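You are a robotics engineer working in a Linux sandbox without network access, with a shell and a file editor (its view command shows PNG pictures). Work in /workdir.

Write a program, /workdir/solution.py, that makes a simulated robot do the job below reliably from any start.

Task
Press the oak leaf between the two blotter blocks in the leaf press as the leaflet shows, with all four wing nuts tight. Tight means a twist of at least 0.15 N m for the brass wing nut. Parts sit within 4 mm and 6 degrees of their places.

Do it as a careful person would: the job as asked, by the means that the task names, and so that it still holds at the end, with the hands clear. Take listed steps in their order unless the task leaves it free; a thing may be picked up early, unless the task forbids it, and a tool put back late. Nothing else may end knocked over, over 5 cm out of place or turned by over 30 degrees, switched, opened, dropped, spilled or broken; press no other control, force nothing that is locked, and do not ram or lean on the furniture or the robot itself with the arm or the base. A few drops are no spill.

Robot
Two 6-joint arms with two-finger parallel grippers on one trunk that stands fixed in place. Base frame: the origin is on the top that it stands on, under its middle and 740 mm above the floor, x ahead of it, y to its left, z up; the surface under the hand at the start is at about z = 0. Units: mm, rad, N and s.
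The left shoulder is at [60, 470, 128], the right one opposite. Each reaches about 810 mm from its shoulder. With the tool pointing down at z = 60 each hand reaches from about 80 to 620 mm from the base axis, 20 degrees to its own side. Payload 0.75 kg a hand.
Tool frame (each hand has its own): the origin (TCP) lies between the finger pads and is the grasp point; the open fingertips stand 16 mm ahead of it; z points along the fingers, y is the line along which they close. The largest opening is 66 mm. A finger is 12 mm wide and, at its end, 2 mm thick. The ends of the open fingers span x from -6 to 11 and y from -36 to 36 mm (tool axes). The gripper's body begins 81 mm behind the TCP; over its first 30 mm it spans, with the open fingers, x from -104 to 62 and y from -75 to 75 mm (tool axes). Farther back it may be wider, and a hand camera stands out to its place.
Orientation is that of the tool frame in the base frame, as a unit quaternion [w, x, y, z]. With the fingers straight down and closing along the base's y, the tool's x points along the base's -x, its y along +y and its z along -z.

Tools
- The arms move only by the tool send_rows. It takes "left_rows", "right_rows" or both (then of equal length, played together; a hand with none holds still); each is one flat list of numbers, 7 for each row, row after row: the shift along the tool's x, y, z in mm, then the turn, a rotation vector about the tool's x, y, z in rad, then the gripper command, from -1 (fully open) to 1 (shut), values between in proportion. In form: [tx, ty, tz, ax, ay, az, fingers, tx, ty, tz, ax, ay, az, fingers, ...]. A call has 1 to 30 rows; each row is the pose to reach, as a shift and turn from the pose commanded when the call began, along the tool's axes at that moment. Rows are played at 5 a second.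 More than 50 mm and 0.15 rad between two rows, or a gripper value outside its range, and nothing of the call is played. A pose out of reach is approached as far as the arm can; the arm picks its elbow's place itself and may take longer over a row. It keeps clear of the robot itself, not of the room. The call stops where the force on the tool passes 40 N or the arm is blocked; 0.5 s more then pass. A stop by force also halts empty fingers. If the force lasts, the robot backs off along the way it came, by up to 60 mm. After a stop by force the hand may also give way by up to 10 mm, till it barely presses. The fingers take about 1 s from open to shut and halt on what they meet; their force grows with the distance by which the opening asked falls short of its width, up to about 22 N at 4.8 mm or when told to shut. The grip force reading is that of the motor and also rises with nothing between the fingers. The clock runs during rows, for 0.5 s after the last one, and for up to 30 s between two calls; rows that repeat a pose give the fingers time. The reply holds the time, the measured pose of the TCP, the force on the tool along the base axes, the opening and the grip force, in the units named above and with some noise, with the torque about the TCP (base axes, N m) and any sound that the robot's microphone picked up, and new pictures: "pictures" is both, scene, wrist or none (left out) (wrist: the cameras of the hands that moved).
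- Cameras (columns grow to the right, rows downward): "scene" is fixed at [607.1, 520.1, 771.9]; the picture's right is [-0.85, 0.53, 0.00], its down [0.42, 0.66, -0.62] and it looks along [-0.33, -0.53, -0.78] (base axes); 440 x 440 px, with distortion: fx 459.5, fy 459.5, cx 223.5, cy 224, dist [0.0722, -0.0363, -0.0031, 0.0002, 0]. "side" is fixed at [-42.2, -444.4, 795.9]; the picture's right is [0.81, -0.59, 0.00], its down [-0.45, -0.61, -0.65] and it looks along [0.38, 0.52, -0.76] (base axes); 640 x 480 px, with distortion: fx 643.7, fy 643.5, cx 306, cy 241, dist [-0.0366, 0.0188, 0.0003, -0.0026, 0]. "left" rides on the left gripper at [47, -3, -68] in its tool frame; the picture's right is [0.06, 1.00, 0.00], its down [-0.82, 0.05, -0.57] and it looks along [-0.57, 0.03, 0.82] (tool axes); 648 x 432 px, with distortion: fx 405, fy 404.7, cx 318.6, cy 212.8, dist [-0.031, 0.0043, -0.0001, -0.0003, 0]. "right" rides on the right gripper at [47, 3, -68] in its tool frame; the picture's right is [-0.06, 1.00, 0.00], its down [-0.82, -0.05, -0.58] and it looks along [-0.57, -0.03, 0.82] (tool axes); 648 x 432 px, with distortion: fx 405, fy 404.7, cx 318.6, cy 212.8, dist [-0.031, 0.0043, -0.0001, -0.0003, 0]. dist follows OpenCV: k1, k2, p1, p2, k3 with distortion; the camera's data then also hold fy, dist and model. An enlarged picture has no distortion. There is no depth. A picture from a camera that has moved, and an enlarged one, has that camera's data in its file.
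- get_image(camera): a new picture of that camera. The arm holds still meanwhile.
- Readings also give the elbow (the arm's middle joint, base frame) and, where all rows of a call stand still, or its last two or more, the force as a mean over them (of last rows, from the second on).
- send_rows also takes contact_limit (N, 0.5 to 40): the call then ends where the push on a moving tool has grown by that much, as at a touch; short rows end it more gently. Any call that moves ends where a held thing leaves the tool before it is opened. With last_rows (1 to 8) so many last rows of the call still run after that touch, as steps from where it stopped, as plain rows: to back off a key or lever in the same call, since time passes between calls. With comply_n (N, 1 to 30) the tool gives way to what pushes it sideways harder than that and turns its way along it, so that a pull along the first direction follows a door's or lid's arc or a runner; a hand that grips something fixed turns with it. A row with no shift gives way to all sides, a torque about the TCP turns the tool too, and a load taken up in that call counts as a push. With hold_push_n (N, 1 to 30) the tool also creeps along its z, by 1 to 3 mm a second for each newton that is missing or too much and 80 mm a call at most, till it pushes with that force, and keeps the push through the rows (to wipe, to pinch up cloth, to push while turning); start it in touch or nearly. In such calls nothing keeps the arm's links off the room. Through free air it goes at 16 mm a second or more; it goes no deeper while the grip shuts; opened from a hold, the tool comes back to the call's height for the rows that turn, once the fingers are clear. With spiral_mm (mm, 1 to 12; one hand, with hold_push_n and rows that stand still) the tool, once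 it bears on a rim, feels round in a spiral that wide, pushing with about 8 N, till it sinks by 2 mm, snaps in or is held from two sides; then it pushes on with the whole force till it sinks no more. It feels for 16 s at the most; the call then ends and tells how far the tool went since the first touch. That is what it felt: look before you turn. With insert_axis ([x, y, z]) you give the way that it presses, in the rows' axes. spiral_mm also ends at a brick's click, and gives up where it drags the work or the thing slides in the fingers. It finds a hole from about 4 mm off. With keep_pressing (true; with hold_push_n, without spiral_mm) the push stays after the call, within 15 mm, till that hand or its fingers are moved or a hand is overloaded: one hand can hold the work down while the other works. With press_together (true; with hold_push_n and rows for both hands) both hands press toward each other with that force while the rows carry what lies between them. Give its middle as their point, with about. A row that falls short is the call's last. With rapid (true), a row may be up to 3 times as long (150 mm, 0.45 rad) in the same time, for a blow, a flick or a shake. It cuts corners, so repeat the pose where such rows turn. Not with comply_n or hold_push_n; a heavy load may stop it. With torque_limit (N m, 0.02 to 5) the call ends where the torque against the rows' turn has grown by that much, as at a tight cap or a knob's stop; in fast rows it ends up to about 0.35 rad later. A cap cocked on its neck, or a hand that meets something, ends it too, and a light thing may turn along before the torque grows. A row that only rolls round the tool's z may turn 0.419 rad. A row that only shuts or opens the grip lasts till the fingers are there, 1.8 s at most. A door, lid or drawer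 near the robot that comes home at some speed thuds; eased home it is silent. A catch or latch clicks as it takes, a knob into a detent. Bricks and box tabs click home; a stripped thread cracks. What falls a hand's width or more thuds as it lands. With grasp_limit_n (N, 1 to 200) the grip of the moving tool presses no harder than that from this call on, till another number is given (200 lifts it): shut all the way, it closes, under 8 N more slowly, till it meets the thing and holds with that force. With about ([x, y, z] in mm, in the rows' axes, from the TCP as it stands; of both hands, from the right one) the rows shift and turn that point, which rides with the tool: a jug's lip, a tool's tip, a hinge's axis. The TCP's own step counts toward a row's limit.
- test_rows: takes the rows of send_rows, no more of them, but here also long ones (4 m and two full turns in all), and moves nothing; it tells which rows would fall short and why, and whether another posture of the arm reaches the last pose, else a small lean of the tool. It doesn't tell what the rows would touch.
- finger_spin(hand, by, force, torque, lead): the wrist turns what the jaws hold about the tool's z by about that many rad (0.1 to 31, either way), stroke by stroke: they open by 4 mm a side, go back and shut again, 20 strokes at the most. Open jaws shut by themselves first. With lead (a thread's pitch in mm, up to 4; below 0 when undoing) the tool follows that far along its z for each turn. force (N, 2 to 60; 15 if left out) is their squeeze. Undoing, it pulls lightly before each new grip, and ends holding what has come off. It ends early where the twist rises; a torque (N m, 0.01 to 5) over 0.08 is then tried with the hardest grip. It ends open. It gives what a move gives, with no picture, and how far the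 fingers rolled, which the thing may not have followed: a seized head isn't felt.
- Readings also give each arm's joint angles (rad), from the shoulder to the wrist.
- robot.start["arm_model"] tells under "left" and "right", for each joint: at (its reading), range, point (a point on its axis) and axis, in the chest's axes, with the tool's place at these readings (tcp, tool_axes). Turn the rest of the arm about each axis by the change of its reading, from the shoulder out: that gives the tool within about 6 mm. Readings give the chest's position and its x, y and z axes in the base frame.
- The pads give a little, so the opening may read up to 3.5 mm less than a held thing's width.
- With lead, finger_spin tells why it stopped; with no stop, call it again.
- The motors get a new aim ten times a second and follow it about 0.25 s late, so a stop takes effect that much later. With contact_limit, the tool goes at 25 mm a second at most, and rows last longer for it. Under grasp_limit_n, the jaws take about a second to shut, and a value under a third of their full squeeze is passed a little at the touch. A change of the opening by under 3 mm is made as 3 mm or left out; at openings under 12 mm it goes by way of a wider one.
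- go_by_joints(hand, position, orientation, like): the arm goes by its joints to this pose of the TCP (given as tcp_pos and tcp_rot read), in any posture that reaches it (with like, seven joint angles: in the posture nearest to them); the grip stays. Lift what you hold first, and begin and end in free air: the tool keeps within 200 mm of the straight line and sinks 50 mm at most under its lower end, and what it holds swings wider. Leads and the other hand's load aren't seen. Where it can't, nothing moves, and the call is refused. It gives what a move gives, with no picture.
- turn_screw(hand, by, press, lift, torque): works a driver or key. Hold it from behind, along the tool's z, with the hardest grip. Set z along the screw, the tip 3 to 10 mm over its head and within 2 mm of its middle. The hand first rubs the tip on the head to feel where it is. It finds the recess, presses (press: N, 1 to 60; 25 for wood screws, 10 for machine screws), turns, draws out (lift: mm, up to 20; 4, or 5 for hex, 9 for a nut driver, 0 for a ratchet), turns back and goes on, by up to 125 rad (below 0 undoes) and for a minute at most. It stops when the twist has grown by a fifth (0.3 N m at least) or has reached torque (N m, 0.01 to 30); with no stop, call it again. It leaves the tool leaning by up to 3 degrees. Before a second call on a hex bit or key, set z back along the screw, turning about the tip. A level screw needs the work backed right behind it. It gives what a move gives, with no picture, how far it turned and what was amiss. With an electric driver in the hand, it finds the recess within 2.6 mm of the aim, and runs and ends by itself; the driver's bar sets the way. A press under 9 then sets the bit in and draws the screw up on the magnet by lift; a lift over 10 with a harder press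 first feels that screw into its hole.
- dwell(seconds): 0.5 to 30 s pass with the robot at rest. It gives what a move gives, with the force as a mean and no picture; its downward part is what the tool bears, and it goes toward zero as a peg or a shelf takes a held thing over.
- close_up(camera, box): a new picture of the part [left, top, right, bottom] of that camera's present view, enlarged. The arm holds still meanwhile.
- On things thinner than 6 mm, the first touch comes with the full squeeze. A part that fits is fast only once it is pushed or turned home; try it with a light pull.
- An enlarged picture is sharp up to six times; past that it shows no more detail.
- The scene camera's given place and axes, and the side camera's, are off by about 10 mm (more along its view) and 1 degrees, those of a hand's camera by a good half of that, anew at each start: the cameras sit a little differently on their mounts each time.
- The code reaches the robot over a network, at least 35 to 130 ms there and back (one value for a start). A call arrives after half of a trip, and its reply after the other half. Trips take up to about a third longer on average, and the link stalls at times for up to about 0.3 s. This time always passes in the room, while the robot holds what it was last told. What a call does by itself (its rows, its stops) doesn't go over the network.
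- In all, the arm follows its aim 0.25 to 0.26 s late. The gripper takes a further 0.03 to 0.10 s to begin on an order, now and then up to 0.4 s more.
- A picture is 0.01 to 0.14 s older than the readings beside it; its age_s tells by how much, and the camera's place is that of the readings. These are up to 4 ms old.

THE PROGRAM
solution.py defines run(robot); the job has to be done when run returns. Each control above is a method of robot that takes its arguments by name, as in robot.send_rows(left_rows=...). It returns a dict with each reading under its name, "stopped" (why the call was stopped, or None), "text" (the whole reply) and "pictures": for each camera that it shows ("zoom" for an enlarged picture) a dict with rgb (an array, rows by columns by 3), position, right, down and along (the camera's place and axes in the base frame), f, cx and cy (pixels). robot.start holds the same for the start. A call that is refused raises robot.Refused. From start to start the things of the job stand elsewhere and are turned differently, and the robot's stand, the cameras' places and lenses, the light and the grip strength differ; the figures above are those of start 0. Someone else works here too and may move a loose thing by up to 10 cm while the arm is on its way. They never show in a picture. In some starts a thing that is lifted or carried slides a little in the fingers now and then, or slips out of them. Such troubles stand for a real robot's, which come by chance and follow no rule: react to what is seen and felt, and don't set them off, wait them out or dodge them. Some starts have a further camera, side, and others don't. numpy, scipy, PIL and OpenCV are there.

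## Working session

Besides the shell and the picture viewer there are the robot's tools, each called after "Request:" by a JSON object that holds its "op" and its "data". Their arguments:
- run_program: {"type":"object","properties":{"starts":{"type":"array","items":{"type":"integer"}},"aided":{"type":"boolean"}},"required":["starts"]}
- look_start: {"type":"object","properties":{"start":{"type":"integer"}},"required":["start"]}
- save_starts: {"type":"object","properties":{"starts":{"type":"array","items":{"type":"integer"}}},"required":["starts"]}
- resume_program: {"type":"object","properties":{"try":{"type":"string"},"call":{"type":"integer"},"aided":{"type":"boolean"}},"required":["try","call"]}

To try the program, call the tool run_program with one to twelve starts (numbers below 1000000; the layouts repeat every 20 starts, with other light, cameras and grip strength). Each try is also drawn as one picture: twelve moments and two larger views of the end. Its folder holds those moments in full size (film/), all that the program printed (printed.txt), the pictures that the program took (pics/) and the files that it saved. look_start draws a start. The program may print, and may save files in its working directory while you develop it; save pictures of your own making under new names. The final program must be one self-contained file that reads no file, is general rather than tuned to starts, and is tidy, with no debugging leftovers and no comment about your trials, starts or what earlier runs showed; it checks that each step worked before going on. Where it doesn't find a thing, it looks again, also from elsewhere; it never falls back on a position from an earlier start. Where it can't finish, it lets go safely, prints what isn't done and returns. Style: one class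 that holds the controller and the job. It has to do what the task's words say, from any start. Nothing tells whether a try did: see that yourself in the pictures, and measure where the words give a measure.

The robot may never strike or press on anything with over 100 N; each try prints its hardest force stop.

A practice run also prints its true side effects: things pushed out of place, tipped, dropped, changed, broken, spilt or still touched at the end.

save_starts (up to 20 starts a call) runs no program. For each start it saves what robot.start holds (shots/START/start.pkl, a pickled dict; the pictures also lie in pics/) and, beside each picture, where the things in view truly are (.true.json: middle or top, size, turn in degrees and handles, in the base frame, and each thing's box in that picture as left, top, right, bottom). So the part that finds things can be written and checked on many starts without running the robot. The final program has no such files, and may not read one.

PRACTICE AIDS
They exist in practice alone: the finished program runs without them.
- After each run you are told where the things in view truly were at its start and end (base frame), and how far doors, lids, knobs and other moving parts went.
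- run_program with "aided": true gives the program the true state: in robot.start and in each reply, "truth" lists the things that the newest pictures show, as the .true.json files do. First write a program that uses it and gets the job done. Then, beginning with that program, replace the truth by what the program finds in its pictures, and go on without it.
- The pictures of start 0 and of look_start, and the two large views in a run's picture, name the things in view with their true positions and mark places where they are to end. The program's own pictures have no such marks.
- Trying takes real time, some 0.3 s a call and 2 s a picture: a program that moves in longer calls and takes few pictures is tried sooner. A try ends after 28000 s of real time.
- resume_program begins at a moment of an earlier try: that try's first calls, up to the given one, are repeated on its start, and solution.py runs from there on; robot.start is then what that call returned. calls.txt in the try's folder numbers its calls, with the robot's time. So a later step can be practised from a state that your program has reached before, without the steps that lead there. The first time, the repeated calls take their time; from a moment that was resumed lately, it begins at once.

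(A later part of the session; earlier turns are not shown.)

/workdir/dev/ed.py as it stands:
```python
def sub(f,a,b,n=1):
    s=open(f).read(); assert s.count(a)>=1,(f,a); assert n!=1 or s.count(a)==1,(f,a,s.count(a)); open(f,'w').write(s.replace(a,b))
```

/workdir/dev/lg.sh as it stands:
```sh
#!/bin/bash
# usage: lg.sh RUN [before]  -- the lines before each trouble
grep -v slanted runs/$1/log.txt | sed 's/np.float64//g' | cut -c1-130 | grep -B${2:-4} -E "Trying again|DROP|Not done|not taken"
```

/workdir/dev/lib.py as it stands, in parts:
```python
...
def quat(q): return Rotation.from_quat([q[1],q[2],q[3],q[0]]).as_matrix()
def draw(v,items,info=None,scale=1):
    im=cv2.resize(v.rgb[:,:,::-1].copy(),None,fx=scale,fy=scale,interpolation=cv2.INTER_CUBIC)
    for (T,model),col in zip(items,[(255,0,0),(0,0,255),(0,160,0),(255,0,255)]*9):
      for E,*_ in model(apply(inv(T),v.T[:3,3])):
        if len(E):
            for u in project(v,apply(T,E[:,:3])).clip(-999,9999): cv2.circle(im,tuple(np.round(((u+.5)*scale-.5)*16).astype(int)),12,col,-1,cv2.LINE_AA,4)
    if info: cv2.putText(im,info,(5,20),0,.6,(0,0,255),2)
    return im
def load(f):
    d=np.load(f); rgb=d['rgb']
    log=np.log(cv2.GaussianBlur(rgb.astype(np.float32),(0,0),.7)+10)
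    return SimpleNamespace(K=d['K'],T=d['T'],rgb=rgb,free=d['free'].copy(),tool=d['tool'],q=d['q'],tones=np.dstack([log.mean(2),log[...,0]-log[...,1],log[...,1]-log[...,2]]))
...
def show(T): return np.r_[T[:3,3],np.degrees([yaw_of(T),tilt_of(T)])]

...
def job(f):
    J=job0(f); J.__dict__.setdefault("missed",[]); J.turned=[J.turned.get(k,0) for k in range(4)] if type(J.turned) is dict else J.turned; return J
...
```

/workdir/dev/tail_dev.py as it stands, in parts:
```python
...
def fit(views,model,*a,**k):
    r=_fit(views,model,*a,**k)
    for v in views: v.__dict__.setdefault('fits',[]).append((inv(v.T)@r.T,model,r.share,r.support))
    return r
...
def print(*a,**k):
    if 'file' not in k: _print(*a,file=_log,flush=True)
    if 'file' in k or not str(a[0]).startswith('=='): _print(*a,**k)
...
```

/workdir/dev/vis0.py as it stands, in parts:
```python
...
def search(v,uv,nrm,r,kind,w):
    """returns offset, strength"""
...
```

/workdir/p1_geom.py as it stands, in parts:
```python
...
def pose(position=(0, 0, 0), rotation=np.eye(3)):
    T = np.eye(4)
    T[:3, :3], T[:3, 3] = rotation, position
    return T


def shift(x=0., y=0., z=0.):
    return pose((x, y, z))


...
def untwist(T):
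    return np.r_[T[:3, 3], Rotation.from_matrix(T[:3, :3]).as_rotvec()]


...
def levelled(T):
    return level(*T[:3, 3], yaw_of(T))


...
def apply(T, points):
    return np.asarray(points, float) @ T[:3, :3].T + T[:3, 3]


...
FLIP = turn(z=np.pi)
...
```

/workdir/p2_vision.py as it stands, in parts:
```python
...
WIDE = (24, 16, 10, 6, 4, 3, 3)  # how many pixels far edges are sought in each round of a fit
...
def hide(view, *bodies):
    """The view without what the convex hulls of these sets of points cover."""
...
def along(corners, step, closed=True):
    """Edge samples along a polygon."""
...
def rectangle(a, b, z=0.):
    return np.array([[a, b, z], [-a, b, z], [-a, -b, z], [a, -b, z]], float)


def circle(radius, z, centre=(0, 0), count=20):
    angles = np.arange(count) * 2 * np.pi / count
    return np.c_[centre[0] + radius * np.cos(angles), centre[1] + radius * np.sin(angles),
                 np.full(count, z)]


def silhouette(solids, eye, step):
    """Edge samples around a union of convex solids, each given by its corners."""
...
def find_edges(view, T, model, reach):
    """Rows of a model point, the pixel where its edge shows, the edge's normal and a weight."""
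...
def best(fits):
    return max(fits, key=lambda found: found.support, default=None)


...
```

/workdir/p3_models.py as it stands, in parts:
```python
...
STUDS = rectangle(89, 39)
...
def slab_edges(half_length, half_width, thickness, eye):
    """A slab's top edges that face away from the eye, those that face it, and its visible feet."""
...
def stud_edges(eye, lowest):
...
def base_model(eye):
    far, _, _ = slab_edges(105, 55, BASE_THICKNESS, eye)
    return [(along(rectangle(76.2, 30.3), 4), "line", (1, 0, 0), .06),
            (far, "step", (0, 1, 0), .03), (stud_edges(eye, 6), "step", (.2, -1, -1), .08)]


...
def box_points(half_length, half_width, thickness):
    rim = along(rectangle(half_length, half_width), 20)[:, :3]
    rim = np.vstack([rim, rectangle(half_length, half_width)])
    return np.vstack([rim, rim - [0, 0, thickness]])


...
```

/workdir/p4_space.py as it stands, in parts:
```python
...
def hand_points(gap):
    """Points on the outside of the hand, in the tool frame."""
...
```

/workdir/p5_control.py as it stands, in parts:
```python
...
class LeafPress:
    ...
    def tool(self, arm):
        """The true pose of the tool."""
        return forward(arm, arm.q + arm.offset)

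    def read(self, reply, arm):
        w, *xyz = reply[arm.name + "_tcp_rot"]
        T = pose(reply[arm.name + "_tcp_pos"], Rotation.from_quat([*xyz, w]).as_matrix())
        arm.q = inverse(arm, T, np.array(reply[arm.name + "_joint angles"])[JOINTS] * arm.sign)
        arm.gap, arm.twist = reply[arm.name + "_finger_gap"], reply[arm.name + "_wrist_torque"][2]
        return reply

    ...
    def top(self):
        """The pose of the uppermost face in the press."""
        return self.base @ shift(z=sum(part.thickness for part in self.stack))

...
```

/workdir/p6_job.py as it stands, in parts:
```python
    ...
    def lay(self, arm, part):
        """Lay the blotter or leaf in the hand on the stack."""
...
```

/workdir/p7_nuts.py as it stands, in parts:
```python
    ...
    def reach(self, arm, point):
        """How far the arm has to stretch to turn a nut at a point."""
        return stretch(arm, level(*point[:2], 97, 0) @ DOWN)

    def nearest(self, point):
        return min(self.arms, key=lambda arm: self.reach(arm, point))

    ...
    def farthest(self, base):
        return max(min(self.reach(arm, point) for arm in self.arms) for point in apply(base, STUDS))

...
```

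```bash
cd /workdir; grep -A6 "^pull" runs/057_start75/log.txt | head -8 | cut -c1-120; cut -c1-150 runs/057_start75/log.txt | sed -n '/call 704/,$p' | grep -vE "^  (see|turn|centre|twists|nut\?)|^ (held|press|hover|sunk|short|at|gap)|^== tighten" | head -90
```

```text
pull [-26.  -4.   0.] 0 left 598.980702352433
 short [-11.23  -1.99   0.  ]
 short [-2.66 -0.61  0.  ]
 find press 0.98 276 [319.96  26.33  29.14 170.01   0.  ]
== add_part ['lower blotter'] call 60 t 132 real 179 cpu 25
  level ['1.00 94 0.008']
lower blotter [257.51 300.82  29.87  89.73   0.  ]
--
== add_nut [] call 704 t 1160 real 1493 cpu 110
nut [ 454.48 -214.72   18.16   89.97    0.  ]
 pick right False False [ 455.14 -216.04   34.88    0.    180.  ] 35.8
 stand [ 267.38  -10.35   74.27 -141.79    0.  ] [ 266.35   -9.18   86.85 -171.29  178.97] (array([ 1.16,  0.57,  1.21, -0.02,  1.36, -1.08]), np.floa
 put [-0.23 -0.04  7.67  0.96  0.46 -0.2 ]
== add_nut [] call 736 t 1204 real 1555 cpu 116
nut [ 267.38  -10.35   74.27 -141.79    0.  ]
 pick left True False [265.28  -8.94  87.9    0.   180.  ] 35.8
 stud 2 0.72 [-0.64 -2.68  0.04]
 sits [ 0.04  1.35 -3.46] 1
 sits [ 0.4   2.04 -3.87] 1
== run_down [2] call 775 t 1260 real 1624 cpu 120
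== find_nuts [] call 877 t 1400 real 1774 cpu 126
== add_nut [] call 885 t 1416 real 1794 cpu 132
nut [ 296.89 -101.43   17.33  -21.6    88.69]
 pick right False False [ 286.94 -111.15   29.3  -175.63  155.54] 35.8
Trying again: the right arm was stopped: stopped in row 1 (right hand): the held thing left the tool; the commanded pose is now the measured one
 find press 0.89 132 [317.7   24.23  30.27 173.     0.  ]
== find_nuts [] call 908 t 1462 real 1835 cpu 134
== add_nut [] call 912 t 1471 real 1844 cpu 136
nut [ 305.54 -100.06   12.94   -6.61  100.83]
 pick right False False [ 304.23 -112.     23.87  -81.11  158.56] 35.8
Trying again: the fingers missed the wing nut
 find press 0.87 131 [317.82  24.17  30.27 172.97   0.  ]
== find_nuts [] call 932 t 1509 real 1888 cpu 138
== add_nut [] call 936 t 1518 real 1896 cpu 140
nut [ 308.27 -101.21   13.61  -17.1   102.53]
Trying again: a wing nut is not where it was
 find press 0.86 130 [317.9   24.15  30.27 172.98   0.  ]
== find_nuts [] call 948 t 1540 real 1915 cpu 141
== add_nut [] call 1010 t 1695 real 2077 cpu 173
nut [ 307.99 -100.97   13.6   -15.83  101.04]
Trying again: a wing nut is not where it was
 find press 0.86 130 [317.62  24.22  30.27 172.94   0.  ]
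== find_nuts [] call 1026 t 1726 real 2104 cpu 175
== add_nut [] call 1088 t 1882 real 2265 cpu 207
nut [ 308.2  -100.45   16.09  -33.11   87.41]
 pick right False False [ 301.67 -109.89   29.11  166.79  159.58] 35.8
 stand [ 268.3    -7.96   74.27 -142.06    0.  ] [275.68 -19.01  87.23 127.3  110.25] (array([ 0.74,  0.56,  1.71,  1.38,  1.24, -2.17]), np.float64(1
Trying again: the right arm was stopped: stopped in row 5 (right hand): the held thing left the tool; the commanded pose is now the measured one
 find press 0.84 126 [317.74  24.27  30.27 172.95   0.  ]
== find_nuts [] call 1128 t 1998 real 2365 cpu 217
== add_nut [] call 1191 t 2162 real 2534 cpu 253
nut [ 319.72 -106.66   13.71  -32.18  108.29]
Trying again: a wing nut is not where it was
 find press 0.88 132 [317.9   24.24  30.27 173.     0.  ]
== find_nuts [] call 1204 t 2192 real 2560 cpu 255
== add_nut [] call 1266 t 2350 real 2727 cpu 287
nut [ 320.06 -105.81   13.6   -30.94   86.79]
 pick right False False [ 315.63 -117.37   20.93 -110.7   160.95] 35.8
 stand [268.61  -8.    74.27  83.     0.  ] [255.6   -6.77  86.2  -12.06 106.7 ] (array([ 1.56,  0.72,  1.46, -1.26,  1.5 ,  2.11]), np.float64(1.2433
 put [-0.55  0.29 -3.77  0.39 -0.4  -0.13]
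== add_nut [] call 1292 t 2392 real 2777 cpu 291
nut [268.61  -8.    74.27  83.     0.  ]
 pick left True False [266.55  -7.5   87.68   0.   180.  ] 35.8
 stud 3 0.78 [-0.58 -1.01 -0.08]
 sits [-0.03  0.39 -2.3 ] 1
 sits [ 0.52  0.3  -3.05] 1
== run_down [3] call 1335 t 2446 real 2855 cpu 294
  tighten 0 35.17 -> 36.69 False
  tighten 2 35.19 -> 36.69 False
  tighten 1 35.18 -> 36.67 False
  tighten 3 35.19 -> 36.70 False
  tighten 0 36.70 -> 38.15 False
  tighten 2 36.69 -> 38.00 True
  tighten 1 36.67 -> 38.17 False
  tighten 3 36.70 -> 38.08 False
  tighten 0 38.16 -> 38.40 True
  tighten 2 38.01 -> 38.10 True
  tighten 1 38.17 -> 38.38 True
  tighten 3 38.09 -> 38.20 True
The leaf is pressed.
```

```bash
cd /workdir; cut -c1-130 runs/057_start66/log.txt | sed -n '/add_part/,/add_nut/p' | grep -vE "^ (at|gap|refit|rescue)|^  (level|slanted)" | head -100; dev/lg.sh 057_start71 5 | cut -c1-170
```

```text
== add_part ['lower blotter'] call 46 t 122 real 169 cpu 31
lower blotter [392.52 223.76  31.4   90.45   0.  ]
 held lower blotter 0.98 [-0.34  0.14  0.41 -0.14  0.26  0.33] 55.4
 aside 1.0 31 [-1.99 -2.54 -0.08]
 held lower blotter 1.0 [0.42 0.01 0.11 0.01 0.12 0.01] 55.4
 press 0.63 53 [-1.61 -0.   -1.25 -0.11]
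 put [ 0.2  -0.1   0.06 -0.11 -0.14 -0.2 ]
 press 0.79 93 [ 2.32 -0.04  0.09  0.04]
 check 1.0 [-2.18  0.16  0.65 -0.18]
Trying again: the lower blotter does not sit in its place
 find press 0.93 325 [248.56   2.94  30.11  31.23   0.  ]
== add_part ['lower blotter'] call 82 t 172 real 232 cpu 34
lower blotter [246.6    1.45  39.44  31.04   0.  ]
 held lower blotter 0.98 [ 0.13  0.09  0.04  0.16  0.17 -0.07] 55.4
== add_part ['lower blotter'] call 106 t 215 real 291 cpu 43
lower blotter [392.38 223.38  31.34  90.51   0.  ]
== add_part ['lower blotter'] call 110 t 221 real 308 cpu 52
lower blotter [392.23 223.4   31.55  90.51   0.  ]
 held lower blotter 0.97 [-0.1  -0.23  0.04  0.16  0.29 -0.01] 55.4
 aside 1.0 30 [-1.84 -2.8  -0.05]
 held lower blotter 1.0 [ 0.46 -0.    0.08  0.06  0.16  0.01] 55.4
 press 0.61 51 [-1.58 -0.32 -1.12 -0.02]
 put [ 0.04  0.26 -0.07  0.08 -0.01 -0.19]
 press 0.8 98 [ 2.16 -0.27 -0.    0.03]
 check 1.0 [-2.35  0.37  0.67 -0.1 ]
== add_part ['leaf'] call 134 t 260 real 353 cpu 54
leaf [302.89 223.32  22.76 -89.52   0.  ]
 held leaf 0.75 [-0.34  0.35  0.16  0.02  0.36  0.26] 51.3
 aside 0.88 14 [1.61 1.7  0.2 ]
 held leaf 0.79 [-0.04 -0.13  0.6  -0.02  0.82  0.21] 51.3
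 press 0.69 63 [-0.14 -0.06  0.2  -0.01]
 put [-1.01 -0.23  0.25 -0.06  0.77 -0.14]
 press 0.83 96 [ 0.1   0.23 -0.39 -0.01]
 check 0.97 [-0.17  0.22  0.44 -0.32]
== add_part ['upper blotter'] call 166 t 299 real 413 cpu 57
upper blotter [212.91 222.84  31.53  90.41   0.  ]
 held upper blotter 0.96 [ 0.17 -0.14 -2.34  0.06  0.26 -0.08] 55.4
 aside 1.0 16 [-0.25 -0.09  0.16]
 held upper blotter 0.96 [ 0.36  0.01  0.07 -0.03  0.15  0.  ] 55.4
 press 0.67 53 [-1.97  0.09 -0.07 -0.01]
 put [-0.42  0.06 -0.66  0.12 -0.14 -0.02]
 press 0.83 106 [ 1.97 -0.05  0.44  0.04]
 check 1.0 [-2.04  0.27  0.58 -0.09]
Trying again: the upper blotter does not sit in its place
 find press 0.96 232 [248.71   2.7   30.25  31.23   0.  ]
== add_part ['upper blotter'] call 204 t 354 real 480 cpu 60
upper blotter [246.51   1.8   50.42  31.22   0.  ]
 held upper blotter 0.97 [-0.37 -0.53 -4.9   0.08  0.21 -0.  ] 55.4
== add_part ['upper blotter'] call 228 t 399 real 537 cpu 71
upper blotter [212.96 221.77  30.66  90.31   0.  ]
 find press 0.96 228 [249.48   2.46  30.6   31.28   0.  ]
 press 0.96 227 [-0.15 -0.04 -0.04  0.01]
 check 1.0 [ 0.35  0.29 -3.07 -0.28]
== add_part ['upper blotter'] call 236 t 422 real 571 cpu 84
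upper blotter [213.22 221.7   31.43  90.29   0.  ]
 held upper blotter 0.94 [-0.17 -0.54 -0.11  0.2   0.26 -0.3 ] 55.4
 aside 1.0 18 [0.99 1.22 0.03]
 held upper blotter 0.96 [ 0.26  0.01  0.06 -0.03  0.1   0.01] 55.4
 press 0.69 54 [-2.08  0.53 -1.48 -0.09]
 put [-0.04  0.04 -1.33  0.14 -0.01  0.08]
 press 0.82 102 [ 2.19 -0.09 -0.02  0.04]
 check 1.0 [-2.16  0.14  0.59  0.03]
== add_part ['top plate'] call 260 t 455 real 611 cpu 87
 find press 0.96 193 [249.32   2.96  31.04  31.23   0.  ]
top plate [ 238.63 -251.09   34.88   90.4     0.  ]
 held top plate 0.77 [ 0.04 -0.32 -0.8   0.17 -0.83 -0.31] 31.2
 over [-0.07 -0.6  26.2  -0.34 -0.09 -0.13]
 in [-0.84 -0.52 19.2  -0.23 -0.11 -0.07]
 seat [ 0.44 -0.23 17.21  0.4  -0.77  0.2 ]
 felt [ 0.37 -0.49 -3.82  0.41 -0.76  0.25]
 plate 0.76 [ 0.85 -0.44  0.5   1.05 -0.17 -0.11]
== find_nuts [] call 302 t 524 real 693 cpu 92
  nut? 0.93 0.94 [ 423.49 -273.95   18.19  -95.2   110.11]
  nut? 0.94 0.93 [ 425.95 -200.72   16.58  -72.86  107.72]
  nut? 0.93 0.92 [ 353.05 -219.15   13.52   96.52   82.09]
  nut? 0.95 0.98 [ 343.5  -290.13   17.27   90.38    1.04]
== add_nut [] call 304 t 527 real 699 cpu 95
 pick right False False [ 341.55 -291.92   25.48   31.89  160.73] 35.8
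 at [-0.35 -0.02 -0.44]
 gap 35.3 35.8
 held wing nut 0.96 [-0.65  0.76  0.4   2.06 -0.76  0.51] 35.3
 stand [224.82  29.38  74.01  75.94   0.  ] [215.58  32.16  87.   -16.15 107.21] (array([ 1.62,  0.93,  1.03, -1.17,  1.73,  2.03]
Trying again: the right arm was stopped: out of reach
```

```bash
cd /workdir; ls runs/057_start66/v0[4-8]*.jpg | tr '\n' ' '; cat dev/lib.py; cat dev/crop.py dev/mont.py
```

```text
runs/057_start66/v040.jpg runs/057_start66/v042.jpg runs/057_start66/v044.jpg runs/057_start66/v046.jpg runs/057_start66/v048.jpg runs/057_start66/v050.jpg runs/057_start66/v061.jpg runs/057_start66/v063.jpg runs/057_start66/v072.jpg runs/057_start66/v082.jpg runs/057_start66/v084.jpg runs/057_start66/v086.jpg runs/057_start66/v088.jpg import sys,pickle,json,glob,os; sys.path.insert(0,'/workdir/dev')
from mont import mont
exec(compile(''.join(open(f).read() for f in sorted(glob.glob('/workdir/p[0-9]_*.py'))),'/workdir/solution.py','exec'))
np.set_printoptions(precision=2,suppress=True,linewidth=180)
def quat(q): return Rotation.from_quat([q[1],q[2],q[3],q[0]]).as_matrix()
def draw(v,items,info=None,scale=1):
    im=cv2.resize(v.rgb[:,:,::-1].copy(),None,fx=scale,fy=scale,interpolation=cv2.INTER_CUBIC)
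    for (T,model),col in zip(items,[(255,0,0),(0,0,255),(0,160,0),(255,0,255)]*9):
      for E,*_ in model(apply(inv(T),v.T[:3,3])):
        if len(E):
            for u in project(v,apply(T,E[:,:3])).clip(-999,9999): cv2.circle(im,tuple(np.round(((u+.5)*scale-.5)*16).astype(int)),12,col,-1,cv2.LINE_AA,4)
    if info: cv2.putText(im,info,(5,20),0,.6,(0,0,255),2)
    return im
def load(f):
    d=np.load(f); rgb=d['rgb']
    log=np.log(cv2.GaussianBlur(rgb.astype(np.float32),(0,0),.7)+10)
    return SimpleNamespace(K=d['K'],T=d['T'],rgb=rgb,free=d['free'].copy(),tool=d['tool'],q=d['q'],tones=np.dstack([log.mean(2),log[...,0]-log[...,1],log[...,1]-log[...,2]]))
class Unpick(pickle.Unpickler):
    def persistent_load(s,n): return globals()[n]
def state(f): return Unpick(open('/workdir/runs/'+f+'.pkl','rb')).load()
def show(T): return np.r_[T[:3,3],np.degrees([yaw_of(T),tilt_of(T)])]

def LOG(*a): print(*a,flush=True)

def job(f):
    J=job0(f); J.__dict__.setdefault("missed",[]); J.turned=[J.turned.get(k,0) for k in range(4)] if type(J.turned) is dict else J.turned; return J
def job0(f):
    J=LeafPress.__new__(LeafPress); J.__dict__.update(state(f)); return J
import cv2,numpy as np,sys
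# crop.py COLS files(without runs/ and .jpg)
c=int(sys.argv[1]); fs=sys.argv[2:]
ims=[cv2.resize(cv2.imread('/workdir/runs/'+f+'.jpg')[40:300,170:490],None,fx=1.4,fy=1.4) for f in fs]
for im,f in zip(ims,fs): cv2.putText(im,f,(5,20),0,.6,(0,0,255),2)
while len(ims)%c: ims.append(ims[0]*0)
cv2.imwrite('/tmp/m.png',np.vstack([np.hstack(ims[i:i+c]) for i in range(0,len(ims),c)]))
import sys,cv2,numpy as np
def mont(files,out,cols,scale=1.0):
    ims=[cv2.imread(f) if isinstance(f,str) else f for f in files]
    ims=[i for i in ims if i is not None]
    ims=[cv2.resize(i,None,fx=scale,fy=scale,interpolation=cv2.INTER_AREA if scale<1 else cv2.INTER_CUBIC) for i in ims]
    h=max(i.shape[0] for i in ims);w=max(i.shape[1] for i in ims)
    rows=(len(ims)+cols-1)//cols
    M=np.zeros((rows*h,cols*w,3),np.uint8)
    for k,i in enumerate(ims):
        M[k//cols*h:k//cols*h+i.shape[0],k%cols*w:k%cols*w+i.shape[1]]=i
    cv2.imwrite(out,M)
if __name__=='__main__':
    mont(sys.argv[4:],sys.argv[1],int(sys.argv[2]),float(sys.argv[3]))
```

```bash
cd /workdir; ls runs/057_start60/v1[01]*.jpg | tr '\n' ' '; python3 dev/mont.py /tmp/m.png 2 1 runs/057_start66/v063.jpg runs/057_start66/v072.jpg runs/057_start60/v10[0-9].jpg runs/057_start60/v11[0-4].jpg
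```

```text
runs/057_start60/v1001.jpg runs/057_start60/v101.jpg runs/057_start60/v1011.jpg runs/057_start60/v1022.jpg runs/057_start60/v1024.jpg runs/057_start60/v1026.jpg runs/057_start60/v1036.jpg runs/057_start60/v1047.jpg runs/057_start60/v1049.jpg runs/057_start60/v1051.jpg runs/057_start60/v1061.jpg runs/057_start60/v1076.jpg runs/057_start60/v1078.jpg runs/057_start60/v1080.jpg runs/057_start60/v1090.jpg runs/057_start60/v1101.jpg runs/057_start60/v1103.jpg runs/057_start60/v1105.jpg runs/057_start60/v1115.jpg runs/057_start60/v112.jpg runs/057_start60/v1126.jpg runs/057_start60/v1128.jpg runs/057_start60/v1130.jpg runs/057_start60/v1140.jpg runs/057_start60/v1153.jpg runs/057_start60/v1155.jpg runs/057_start60/v1157.jpg runs/057_start60/v1167.jpg runs/057_start60/v1184.jpg runs/057_start60/v1186.jpg runs/057_start60/v1188.jpg runs/057_start60/v1198.jpg 
```

View /tmp/m.png

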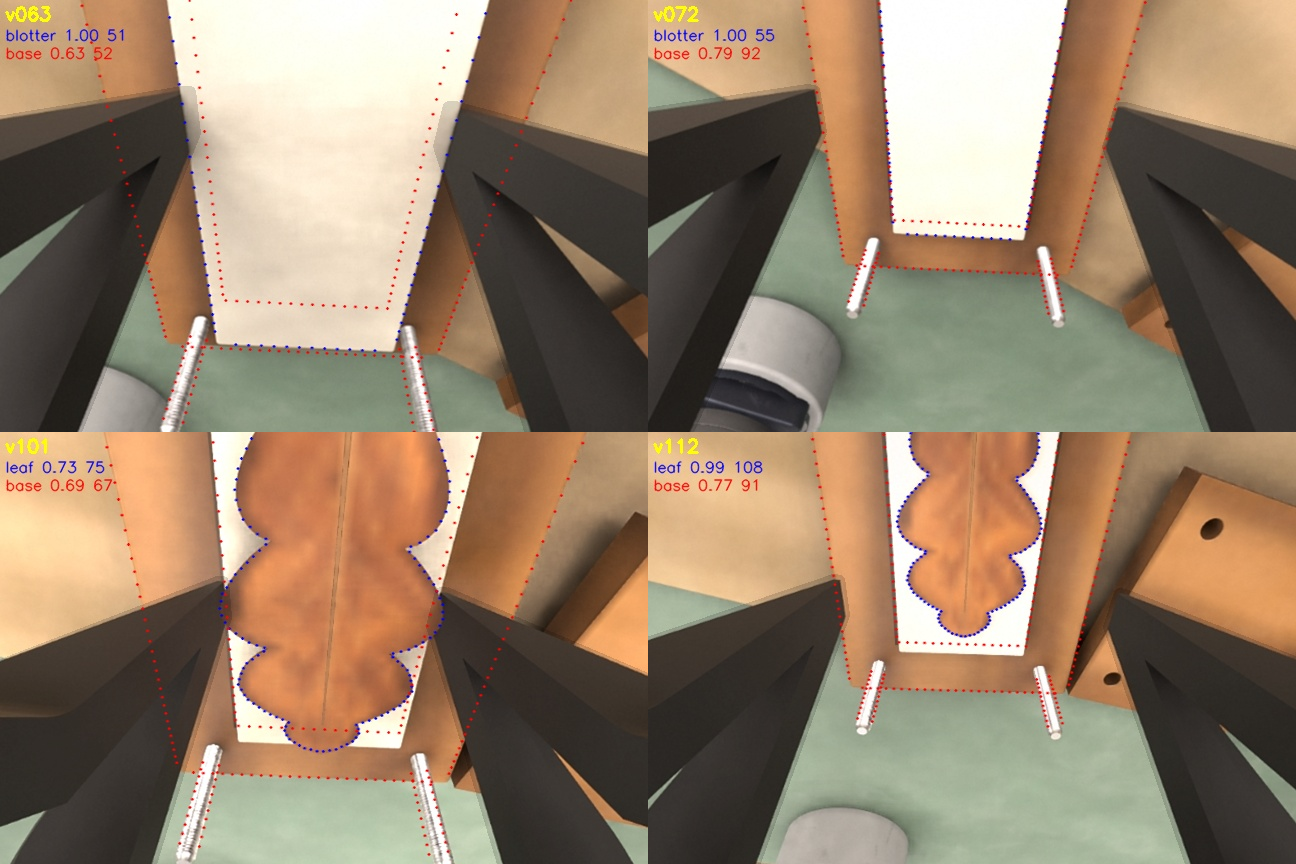

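```bash
cd /workdir; cat > /tmp/a.py <<'E'
exec(open('/workdir/dev/lib.py').read())
J=job('057_start66/c46'); J2=job('057_start66/c82')
v=load('runs/057_start66/v063.npz')
B=J.base; print(show(B),show(J2.base))
P=best(fit([v],blotter_model,B@shift(z=22)@f,[5,5,5,.05,.05,.05],WIDE) for f in (np.eye(4),FLIP)); print(P.share,untwist(inv(B)@P.T))
w=hide(v,apply(P.T,box_points(74,28,9)))
f=fit([w],base_model,B,[5,5,3,.01,.01,.04],WIDE); print(f.share,f.support,untwist(inv(B)@f.T)*[1,1,1,57,57,57])
ims=[]
for T in (f.T,):
    rows=find_edges(w,T,base_model,3)
    im=draw(v,[(T,base_model)],scale=3)
    for r in rows:
        cv2.circle(im,tuple(np.round((r[3:5]+.5)*3-.5).astype(int)),2,(0,int(255*r[7]),255-int(255*r[7])),-1)
    ims.append(im[750:,350:1550])
cv2.imwrite('/tmp/m.png',np.vstack(ims))
E
python3 /tmp/a.py
```

```text
[248.72   2.58  30.16  31.3    0.  ] [248.56   2.94  30.11  31.23   0.  ]
1.0 [ 1.57 -0.31 21.59 -0.   -0.   -0.  ]
0.6255149352588757 52.543254561745556 [-1.61 -0.   -1.25 -0.33  0.2  -0.11]
```

View /tmp/m.png

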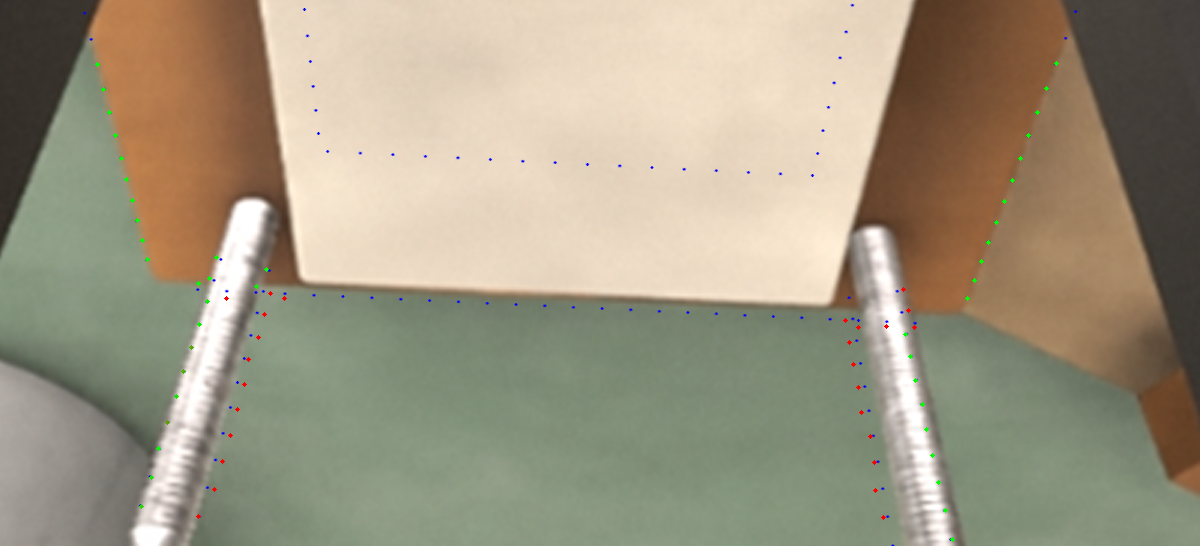

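```bash
cd /workdir; cat > dev/laytest.py <<'E'
exec(open('/workdir/dev/lib.py').read())
import re
def cases():
    out=[]
    for d in sorted(glob.glob('runs/05[467]_start*')+glob.glob('runs/046_start*')):
        cs=sorted(int(re.findall(r'c(\d+)\.pkl',f)[0]) for f in glob.glob(d+'/c*.pkl'))
        vs=sorted(int(re.findall(r'v(\d+)\.npz',f)[0]) for f in glob.glob(d+'/v*.npz'))
        log=open(d+'/log.txt').read().split('== ')
        for k,blk in enumerate(log[:-1]):
            m=re.match(r"add_part \['(.*?)'\] call (\d+)",blk)
            if not m or ' put ' not in blk or ' check ' not in blk or 'plate' in m[1]: continue
            c0=int(m[2]); c1=int(re.search(r'call (\d+)',log[k+1])[1])
            J=job(d[5:]+'/c%d'%c0); J1=job(d[5:]+'/c%d'%c1)
            v=[x for x in vs if c0<x<=c1]
            if 'Trying' in blk: v=v[:-1]
            p=[q for q in J1.parts if q.name==m[1]][0]
            out.append((d,v[-3:],J,p))
    return out
if not os.path.exists('/tmp/lay.pkl'):
    C=[]
    for d,v,J,p in cases():
        V=[load(d+'/v%03d.npz'%x) for x in v]; W=[]
        for k,w in enumerate(V):
            g=w.tool@p.held if k<2 else J.top()@p.place
            f=best(fit([w],p.model,g,[4,4,3,.03,.03,.05],WIDE,shift(x,y)@g) for x,y in product((-3,0,3),repeat=2))
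            W.append((d+'/v%03d.npz'%v[k],f.T,f.share))
        C.append((W,J.base,sum(q.thickness for q in J.stack),p.points,p.name))
    pickle.dump(C,open('/tmp/lay.pkl','wb'))
C=pickle.load(open('/tmp/lay.pkl','rb'))
def trial(models,verbose=False):
    R={k:[] for k in models}
    for W,B,h,pts,name in C:
        vs=[]
        for f,T,s in W[1:]:
            w=hide(load(f),apply(T,pts))
            if h: w=hide(w,apply(B@shift(z=h),box_points(74,28,h)))
            vs.append(w)
        for k,m in models.items():
            fs=[fit([w],m,B,[5,5,3,.01,.01,.04],WIDE) for w in vs]
            R[k].append(np.r_[(untwist(inv(levelled(fs[1].T))@levelled(fs[0].T))*[1,1,1,0,0,57])[[0,1,2,5]],fs[0].share,fs[1].share,untwist(inv(B)@fs[1].T)[:2]])
    for k,r in R.items():
        r=np.array(r); print(k,len(r),'rms',np.sqrt((r[:,:4]**2).mean(0)),'max',abs(r[:,:4]).max(0),'share',r[:,4:6].mean(0),r[:,4:6].min(0),'vs prior',np.sqrt((r[:,6:]**2).mean(0)),abs(r[:,6:]).max(0))
        if verbose:
            for i in np.argsort(-norm(r[:,:2],axis=1))[:5]: print('   ',C[i][0][1][0],C[i][4],r[i])
    return R
E
cat > /tmp/a.py <<'E'
exec(open('/workdir/dev/laytest.py').read())
def mk(kind,mix,st,sil=False,dense=False):
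    def m(eye):
        far=slab_edges(105,55,21,eye)[0]
        if sil: S=np.vstack([silhouette([np.vstack([circle(3,0,s),circle(3,41.2,s)])],eye,sil) for s in STUDS])
        else: S=stud_edges(eye,6)
        return [(along(rectangle(76.2, 30.3), 4), "line", (1, 0, 0), .06),(far, "step", (0, 1, 0), .03), (S,kind,mix,st)]
    return m
trial({'old':base_model,'any.2':mk('any',(.2,1,1),.08),'any0':mk('any',(0,1,1),.06),'sil.2':mk('any',(.2,1,1),.08,2.5),'sil.1':mk('any',(.1,1,1),.06,2.5),'silstep':mk('step',(.2,-1,-1),.08,2.5)},True)
E
time python3 /tmp/a.py
```

```text
old 83 rms [0.8  0.22 0.26 0.08] max [3.26 0.73 0.89 0.47] share [0.86 0.92] [0.57 0.71] vs prior [0.74 0.22] [3.06 0.59]
    runs/046_start7/v112.npz upper blotter [-3.26 -0.28  0.22  0.05  0.82  0.93  0.87 -0.59]
    runs/057_start60/v101.npz leaf [-2.75  0.04  0.18 -0.47  0.69  0.78  3.06 -0.41]
    runs/057_start66/v063.npz lower blotter [-2.32  0.04 -0.1  -0.04  0.63  0.79  0.71 -0.04]
    runs/057_start66/v251.npz upper blotter [-2.19  0.1   0.02 -0.04  0.69  0.82  0.11  0.43]
    runs/057_start66/v125.npz lower blotter [-2.16  0.27  0.   -0.04  0.61  0.8   0.58 -0.59]
any.2 83 rms [0.43 0.22 0.26 0.06] max [0.76 0.77 0.89 0.24] share [0.91 0.95] [0.8  0.82] vs prior [0.73 0.22] [2.47 0.59]
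    runs/046_start7/v194.npz upper blotter [ 0.74  0.35  0.07  0.02  0.91  0.96  0.27 -0.23]
    runs/057_start75/v075.npz lower blotter [ 0.22  0.77 -0.23 -0.14  0.92  0.96  1.02  0.08]
    runs/046_start11/v053.npz lower blotter [-0.76 -0.2  -0.05 -0.03  0.94  0.97 -0.33  0.09]
    runs/057_start75/v132.npz upper blotter [ 0.46  0.62 -0.02 -0.12  0.93  0.96  0.24 -0.1 ]
    runs/054_start52/v063.npz lower blotter [ 0.75 -0.17  0.61  0.02  1.    1.   -0.75  0.04]
any0 83 rms [0.43 0.22 0.26 0.06] max [0.82 0.77 0.89 0.24] share [0.92 0.96] [0.77 0.89] vs prior [0.72 0.22] [2.21 0.59]
    runs/054_start52/v063.npz lower blotter [ 0.82 -0.17  0.6   0.02  1.    1.   -0.82  0.03]
    runs/057_start75/v075.npz lower blotter [ 0.26  0.77 -0.24 -0.14  0.91  0.97  1.    0.07]
    runs/057_start75/v132.npz upper blotter [ 0.5   0.6  -0.01 -0.11  0.93  0.97  0.25 -0.11]
    runs/046_start11/v053.npz lower blotter [-0.75 -0.19 -0.06 -0.04  0.93  0.97 -0.32  0.09]
    runs/056_start53/v095.npz leaf [ 0.65 -0.41  0.2  -0.06  0.95  0.97 -0.11  0.01]
sil.2 83 rms [0.43 0.22 0.26 0.06] max [0.8  0.78 0.89 0.22] share [0.87 0.9 ] [0.73 0.8 ] vs prior [0.72 0.22] [2.24 0.6 ]
    runs/046_start7/v194.npz upper blotter [ 0.76  0.35  0.07  0.02  0.83  0.91  0.26 -0.24]
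    runs/046_start11/v053.npz lower blotter [-0.8  -0.19 -0.06 -0.04  0.91  0.9  -0.32  0.08]
    runs/057_start75/v075.npz lower blotter [ 0.25  0.78 -0.23 -0.14  0.87  0.91  0.99  0.08]
    runs/046_start7/v058.npz lower blotter [ 0.62  0.49  0.24 -0.01  0.73  0.91  0.7  -0.24]
    runs/057_start75/v132.npz upper blotter [ 0.46  0.63 -0.01 -0.1   0.87  0.93  0.22 -0.1 ]
sil.1 83 rms [0.44 0.22 0.26 0.06] max [0.81 0.77 0.89 0.22] share [0.89 0.91] [0.75 0.87] vs prior [0.71 0.22] [2.14 0.59]
    runs/046_start7/v194.npz upper blotter [ 0.8   0.33  0.08  0.01  0.85  0.92  0.26 -0.23]
    runs/057_start75/v075.npz lower blotter [ 0.3   0.77 -0.23 -0.14  0.88  0.92  0.97  0.08]
    runs/056_start53/v066.npz lower blotter [ 0.81 -0.11  0.27  0.05  0.9   0.92  0.76  0.06]
    runs/046_start11/v053.npz lower blotter [-0.79 -0.18 -0.06 -0.04  0.91  0.91 -0.32  0.08]
    runs/057_start75/v132.npz upper blotter [ 0.49  0.63 -0.02 -0.1   0.88  0.93  0.22 -0.11]
silstep 83 rms [0.7  0.22 0.26 0.07] max [2.31 0.77 0.89 0.29] share [0.82 0.87] [0.53 0.64] vs prior [0.7  0.23] [2.32 0.6 ]
    runs/057_start66/v063.npz lower blotter [-2.31  0.03 -0.09 -0.04  0.58  0.72  0.75 -0.06]
    runs/057_start66/v251.npz upper blotter [-2.19  0.1   0.03 -0.03  0.59  0.74  0.14  0.42]
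    runs/057_start66/v125.npz lower blotter [-2.05  0.3  -0.01 -0.03  0.58  0.73  0.6  -0.6 ]
    runs/057_start60/v101.npz leaf [-2.02  0.08  0.15 -0.29  0.61  0.66  2.32 -0.46]
    runs/057_start66/v181.npz upper blotter [-2.    0.06 -0.43 -0.04  0.59  0.76  0.05  0.03]
real	2m2.497s
user	1m59.650s
sys	0m1.328s
```

```bash
cd /workdir; python3 - <<'E'
import sys; sys.path.insert(0,'dev')
from ed import sub
sub('p3_models.py','(stud_edges(eye, 6), "step", (.2, -1, -1), .08)]','(stud_edges(eye, 6), "any", (.1, 1, 1), .07)]')
E
grep -n -B14 -A3 "out of reach" runs/057_start71/texts.txt | grep -v "^[0-9]*-left" | cut -c1-260 | head -30; grep -l "out of reach" runs/0[45]*/texts.txt;  ls runs/057_start75/v9[3-4]*.jpg runs/057_start75/v10[12]*.jpg runs/057_start75/v119*.jpg runs/057_start75/v2[89]*.jpg | tr '\n' ' '; grep -A12 "call 936 \|call 1010 \|call 1191 \|call 283 " runs/057_start75/log.txt | grep -E "nut|Try" | cut -c1-100
```

```text
2513-right_tcp_pos: [211.3, 42.9, 113.1]
2514-right_tcp_rot: [0.59, 0.122, 0.797, -0.031]
2515-right_force: [-0.4, 1.5, 3.9]
2516-right_wrist_torque: [-0.07, -0.26, -0.24]
2517-right_finger_gap: 35.3
2518-right_finger_force: 12.8
2519-right_joint angles: [1.634, 0.881, 0.0, 1.025, -1.189, 1.709, 2.073]
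2520:right hand out of reach, approached as far as the arm can: row 4 (row 4: the arm would meet the robot's body; short by 4.0 mm and 0.0 rad)
2521-right joints allow a turn about the tool's z of: [0.873, -5.061]
2522-## 185 go_by_joints {'hand': 'right', 'position': [211.20409232399152, 44.40397184063187, 125.61141979250694], 'orientation': [0.5876494634886618, 0.13066867063366783, 0.7982583616096446, -0.019426649134731955], 'like': [1.634479691663059, 0.8617562702375
2523-time: 357.2
runs/046_start7/texts.txt
runs/057_start71/texts.txt
runs/057_start75/v1010.jpg runs/057_start75/v1014.jpg runs/057_start75/v1017.jpg runs/057_start75/v1026.jpg runs/057_start75/v1029.jpg runs/057_start75/v1191.jpg runs/057_start75/v1195.jpg runs/057_start75/v283.jpg runs/057_start75/v286.jpg runs/057_start75/v295.jpg runs/057_start75/v298.jpg runs/057_start75/v932.jpg runs/057_start75/v936.jpg runs/057_start75/v939.jpg runs/057_start75/v948.jpg == add_nut [] call 283 t 486 real 684 cpu 67
nut [ 367.51 -128.27   15.33  -10.7    88.59]
Trying again: a wing nut is not where it was
== find_nuts [] call 295 t 511 real 705 cpu 68
  nut? 0.97 0.97 [ 277.11 -173.67   16.06  -28.79   89.13]
  nut? 0.94 0.95 [ 455.64 -134.55   17.6    90.43    1.68]
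  nut? 0.8 0.93 [ 384.37 -214.99   17.92   90.58    3.45]
== add_nut [] call 298 t 518 real 714 cpu 71
nut [ 277.11 -173.67   16.06  -28.79   89.13]
  nut? 0.98 0.95 [ 278.9  -172.97   16.27  -27.97   89.43]
== add_nut [] call 936 t 1518 real 1896 cpu 140
nut [ 308.27 -101.21   13.61  -17.1   102.53]
  nut? 0.71 0.44 [312.51 -96.24  11.98  -5.99  86.78]
Trying again: a wing nut is not where it was
== find_nuts [] call 948 t 1540 real 1915 cpu 141
  nut? 0.89 0.83 [ 307.99 -100.97   13.6   -15.83  101.04]
  nut? 0.61 0.94 [307.99 -99.59  16.76  -0.05  84.67]
  nut? 0.75 0.88 [309.06 -97.62  16.32  -1.14  85.2 ]
  nut? 0.87 0.95 [ 308.68 -100.51   17.68   -0.79   86.61]
  nut? 0.89 0.95 [ 307.45 -102.12   15.44   -6.15   86.74]
  nut? 0.89 0.88 [ 308.45 -101.92   15.61   -4.46   89.1 ]
  nut? 0.9 0.95 [ 307.75 -102.67   15.52   -7.59   86.01]
== add_nut [] call 1010 t 1695 real 2077 cpu 173
nut [ 307.99 -100.97   13.6   -15.83  101.04]
  nut? 0.93 0.71 [310.2  -99.31  12.93  -6.34  94.04]
  nut? 0.68 0.44 [313.55 -95.56  11.23 -12.16  86.61]
Trying again: a wing nut is not where it was
== find_nuts [] call 1026 t 1726 real 2104 cpu 175
  nut? 0.88 0.85 [ 308.2  -100.45   16.09  -33.11   87.41]
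  nut? 0.64 0.73 [307.06 -98.11  14.83  -9.97  80.13]
  nut? 0.7 0.88 [308.83 -98.23  16.61  -1.13  84.89]
  nut? 0.84 0.74 [307.33 -99.98  14.56 -18.53  87.8 ]
  nut? 0.88 0.95 [ 307.78 -102.29   15.56   -5.7    87.19]
  nut? 0.89 0.92 [ 308.56 -101.51   16.54   -5.1    88.31]
== add_nut [] call 1191 t 2162 real 2534 cpu 253
nut [ 319.72 -106.66   13.71  -32.18  108.29]
  nut? 0.9 0.65 [ 321.54 -106.12   12.92  -26.85  115.45]
Trying again: a wing nut is not where it was
== find_nuts [] call 1204 t 2192 real 2560 cpu 255
  nut? 0.88 0.9 [ 320.06 -105.81   13.6   -30.94   86.79]
  nut? 0.91 0.86 [ 319.15 -103.41   13.61  -43.48   90.23]
  nut? 0.67 0.9 [ 322.27 -101.49   15.66  -38.66  114.2 ]
  nut? 0.65 0.94 [ 317.69 -103.83   15.38  -40.5    85.32]
  nut? 0.87 0.67 [ 319.31 -105.34   14.6   -28.36  108.8 ]
  nut? 0.8 0.84 [ 319.19 -108.49   13.63  -47.47   90.04]
  nut? 0.82 0.71 [ 320.42 -108.52   15.53  -36.34   91.03]
```

```bash
cd /workdir; python3 dev/mont.py /tmp/m.png 2 .8 runs/057_start75/v{936,939,1017,1195}.jpg
```

```text
(no output)
```

View /tmp/m.png

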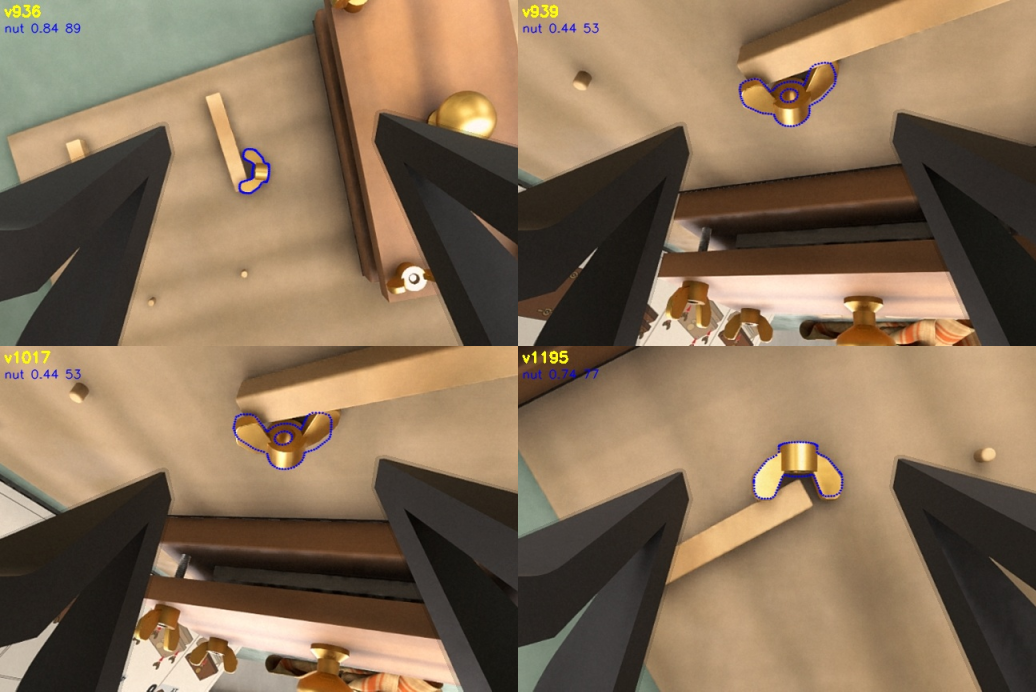

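```bash
cd /workdir; grep -B8 "out of reach" runs/046_start7/texts.txt | grep -E "tcp|out of|joint angles" | cut -c1-220 | head -8; cat > /tmp/a.py <<'E'
exec(open('/workdir/dev/lib.py').read())
J=job('057_start71/c0'); print(J.right.hand)
T=pose([211.3, 42.9, 113.1],quat([0.59, 0.122, 0.797, -0.031]))
P=hand_points(35.); x,y,z=apply(T,P).T; d=np.hypot(x+.25*z-10,y); i=d.argmin(); print(d[i],P[i],x[i],y[i],z[i], apply(T,[0,0,-J.right.hand]))
for s in (60,75,56,57):
  d=glob.glob('runs/0*_start%d'%s)[-1]; log=open(d+'/log.txt').read(); import re
  c=re.search(r"draw_near \[\] call (\d+)",log)[1]; J=job(d[5:]+'/c'+c)
  print(s,show(J.base),[ (J.nearest(p).name,round(J.reach(J.nearest(p),p))) for p in apply(J.base,STUDS)])
  for y in (-20,-12,-4,4): print('  y',y,[round(J.farthest(shift(x,y)@J.base)) for x in range(-44,0,4)])
E
python3 /tmp/a.py
```

```text
left_joint angles: [0.55, -0.372, 0.0, 2.039, 0.021, 1.484, 0.543]
right_tcp_pos: [415.5, -302.4, 234.1]
right_tcp_rot: [-0.292, 0.154, 0.944, 0.007]
right_joint angles: [0.307, 0.473, 0.0, 0.991, 0.328, 2.189, 0.749]
right hand out of reach, approached as far as the arm can: row 3 (row 3: joint 5 at its end (1 is at the shoulder); short by 5.0 mm and 0.0 rad)
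left_joint angles: [0.55, -0.372, 0.0, 2.039, 0.021, 1.484, 0.543]
right_tcp_pos: [418.1, -303.1, 236.1]
right_tcp_rot: [-0.288, 0.158, 0.944, 0.009]
199.7162954554202
53.66655328992395 [  15.45  -47.55 -200.  ] 9.342002403919878 38.00451510612463 154.1974626301373 [ 24.83  81.55 173.27]
60 [328.11   7.42  29.93  13.03   0.  ] [('left', 558), ('left', 506), ('right', 490), ('right', 610)]
  y -20 [569, 571, 574, 576, 578, 580, 583, 585, 588, 590, 592]
  y -12 [575, 577, 580, 582, 584, 587, 589, 591, 594, 596, 598]
  y -4 [581, 584, 586, 588, 590, 593, 595, 597, 600, 602, 604]
  y 4 [588, 590, 592, 594, 597, 599, 601, 603, 606, 608, 610]
75 [346.57  27.16  29.58 169.37   0.  ] [('left', 530), ('right', 599), ('left', 592), ('left', 471)]
  y -20 [580, 583, 585, 587, 590, 592, 594, 597, 599, 602, 604]
  y -12 [574, 576, 579, 581, 584, 586, 589, 591, 593, 596, 598]
  y -4 [570, 572, 575, 577, 579, 582, 584, 586, 589, 591, 594]
  y 4 [576, 578, 581, 583, 585, 588, 590, 592, 595, 597, 600]
56 [332.48   9.96  30.87 171.78   0.  ] [('right', 516), ('right', 582), ('left', 592), ('left', 481)]
  y -20 [582, 584, 586, 589, 591, 593, 595, 598, 600, 602, 605]
  y -12 [576, 578, 580, 582, 585, 587, 589, 592, 594, 596, 599]
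  y -4 [569, 572, 574, 576, 579, 581, 583, 586, 588, 591, 593]
  y 4 [563, 566, 568, 570, 573, 575, 577, 580, 582, 585, 587]
57 [313.49  14.84  29.76   4.24   0.  ] [('left', 558), ('left', 483), ('right', 500), ('right', 594)]
  y -20 [553, 556, 558, 560, 562, 565, 567, 569, 571, 574, 576]
  y -12 [560, 562, 564, 566, 568, 571, 573, 575, 578, 580, 582]
  y -4 [566, 568, 570, 572, 575, 577, 579, 581, 584, 586, 588]
  y 4 [572, 574, 577, 579, 581, 583, 585, 588, 590, 592, 594]
```

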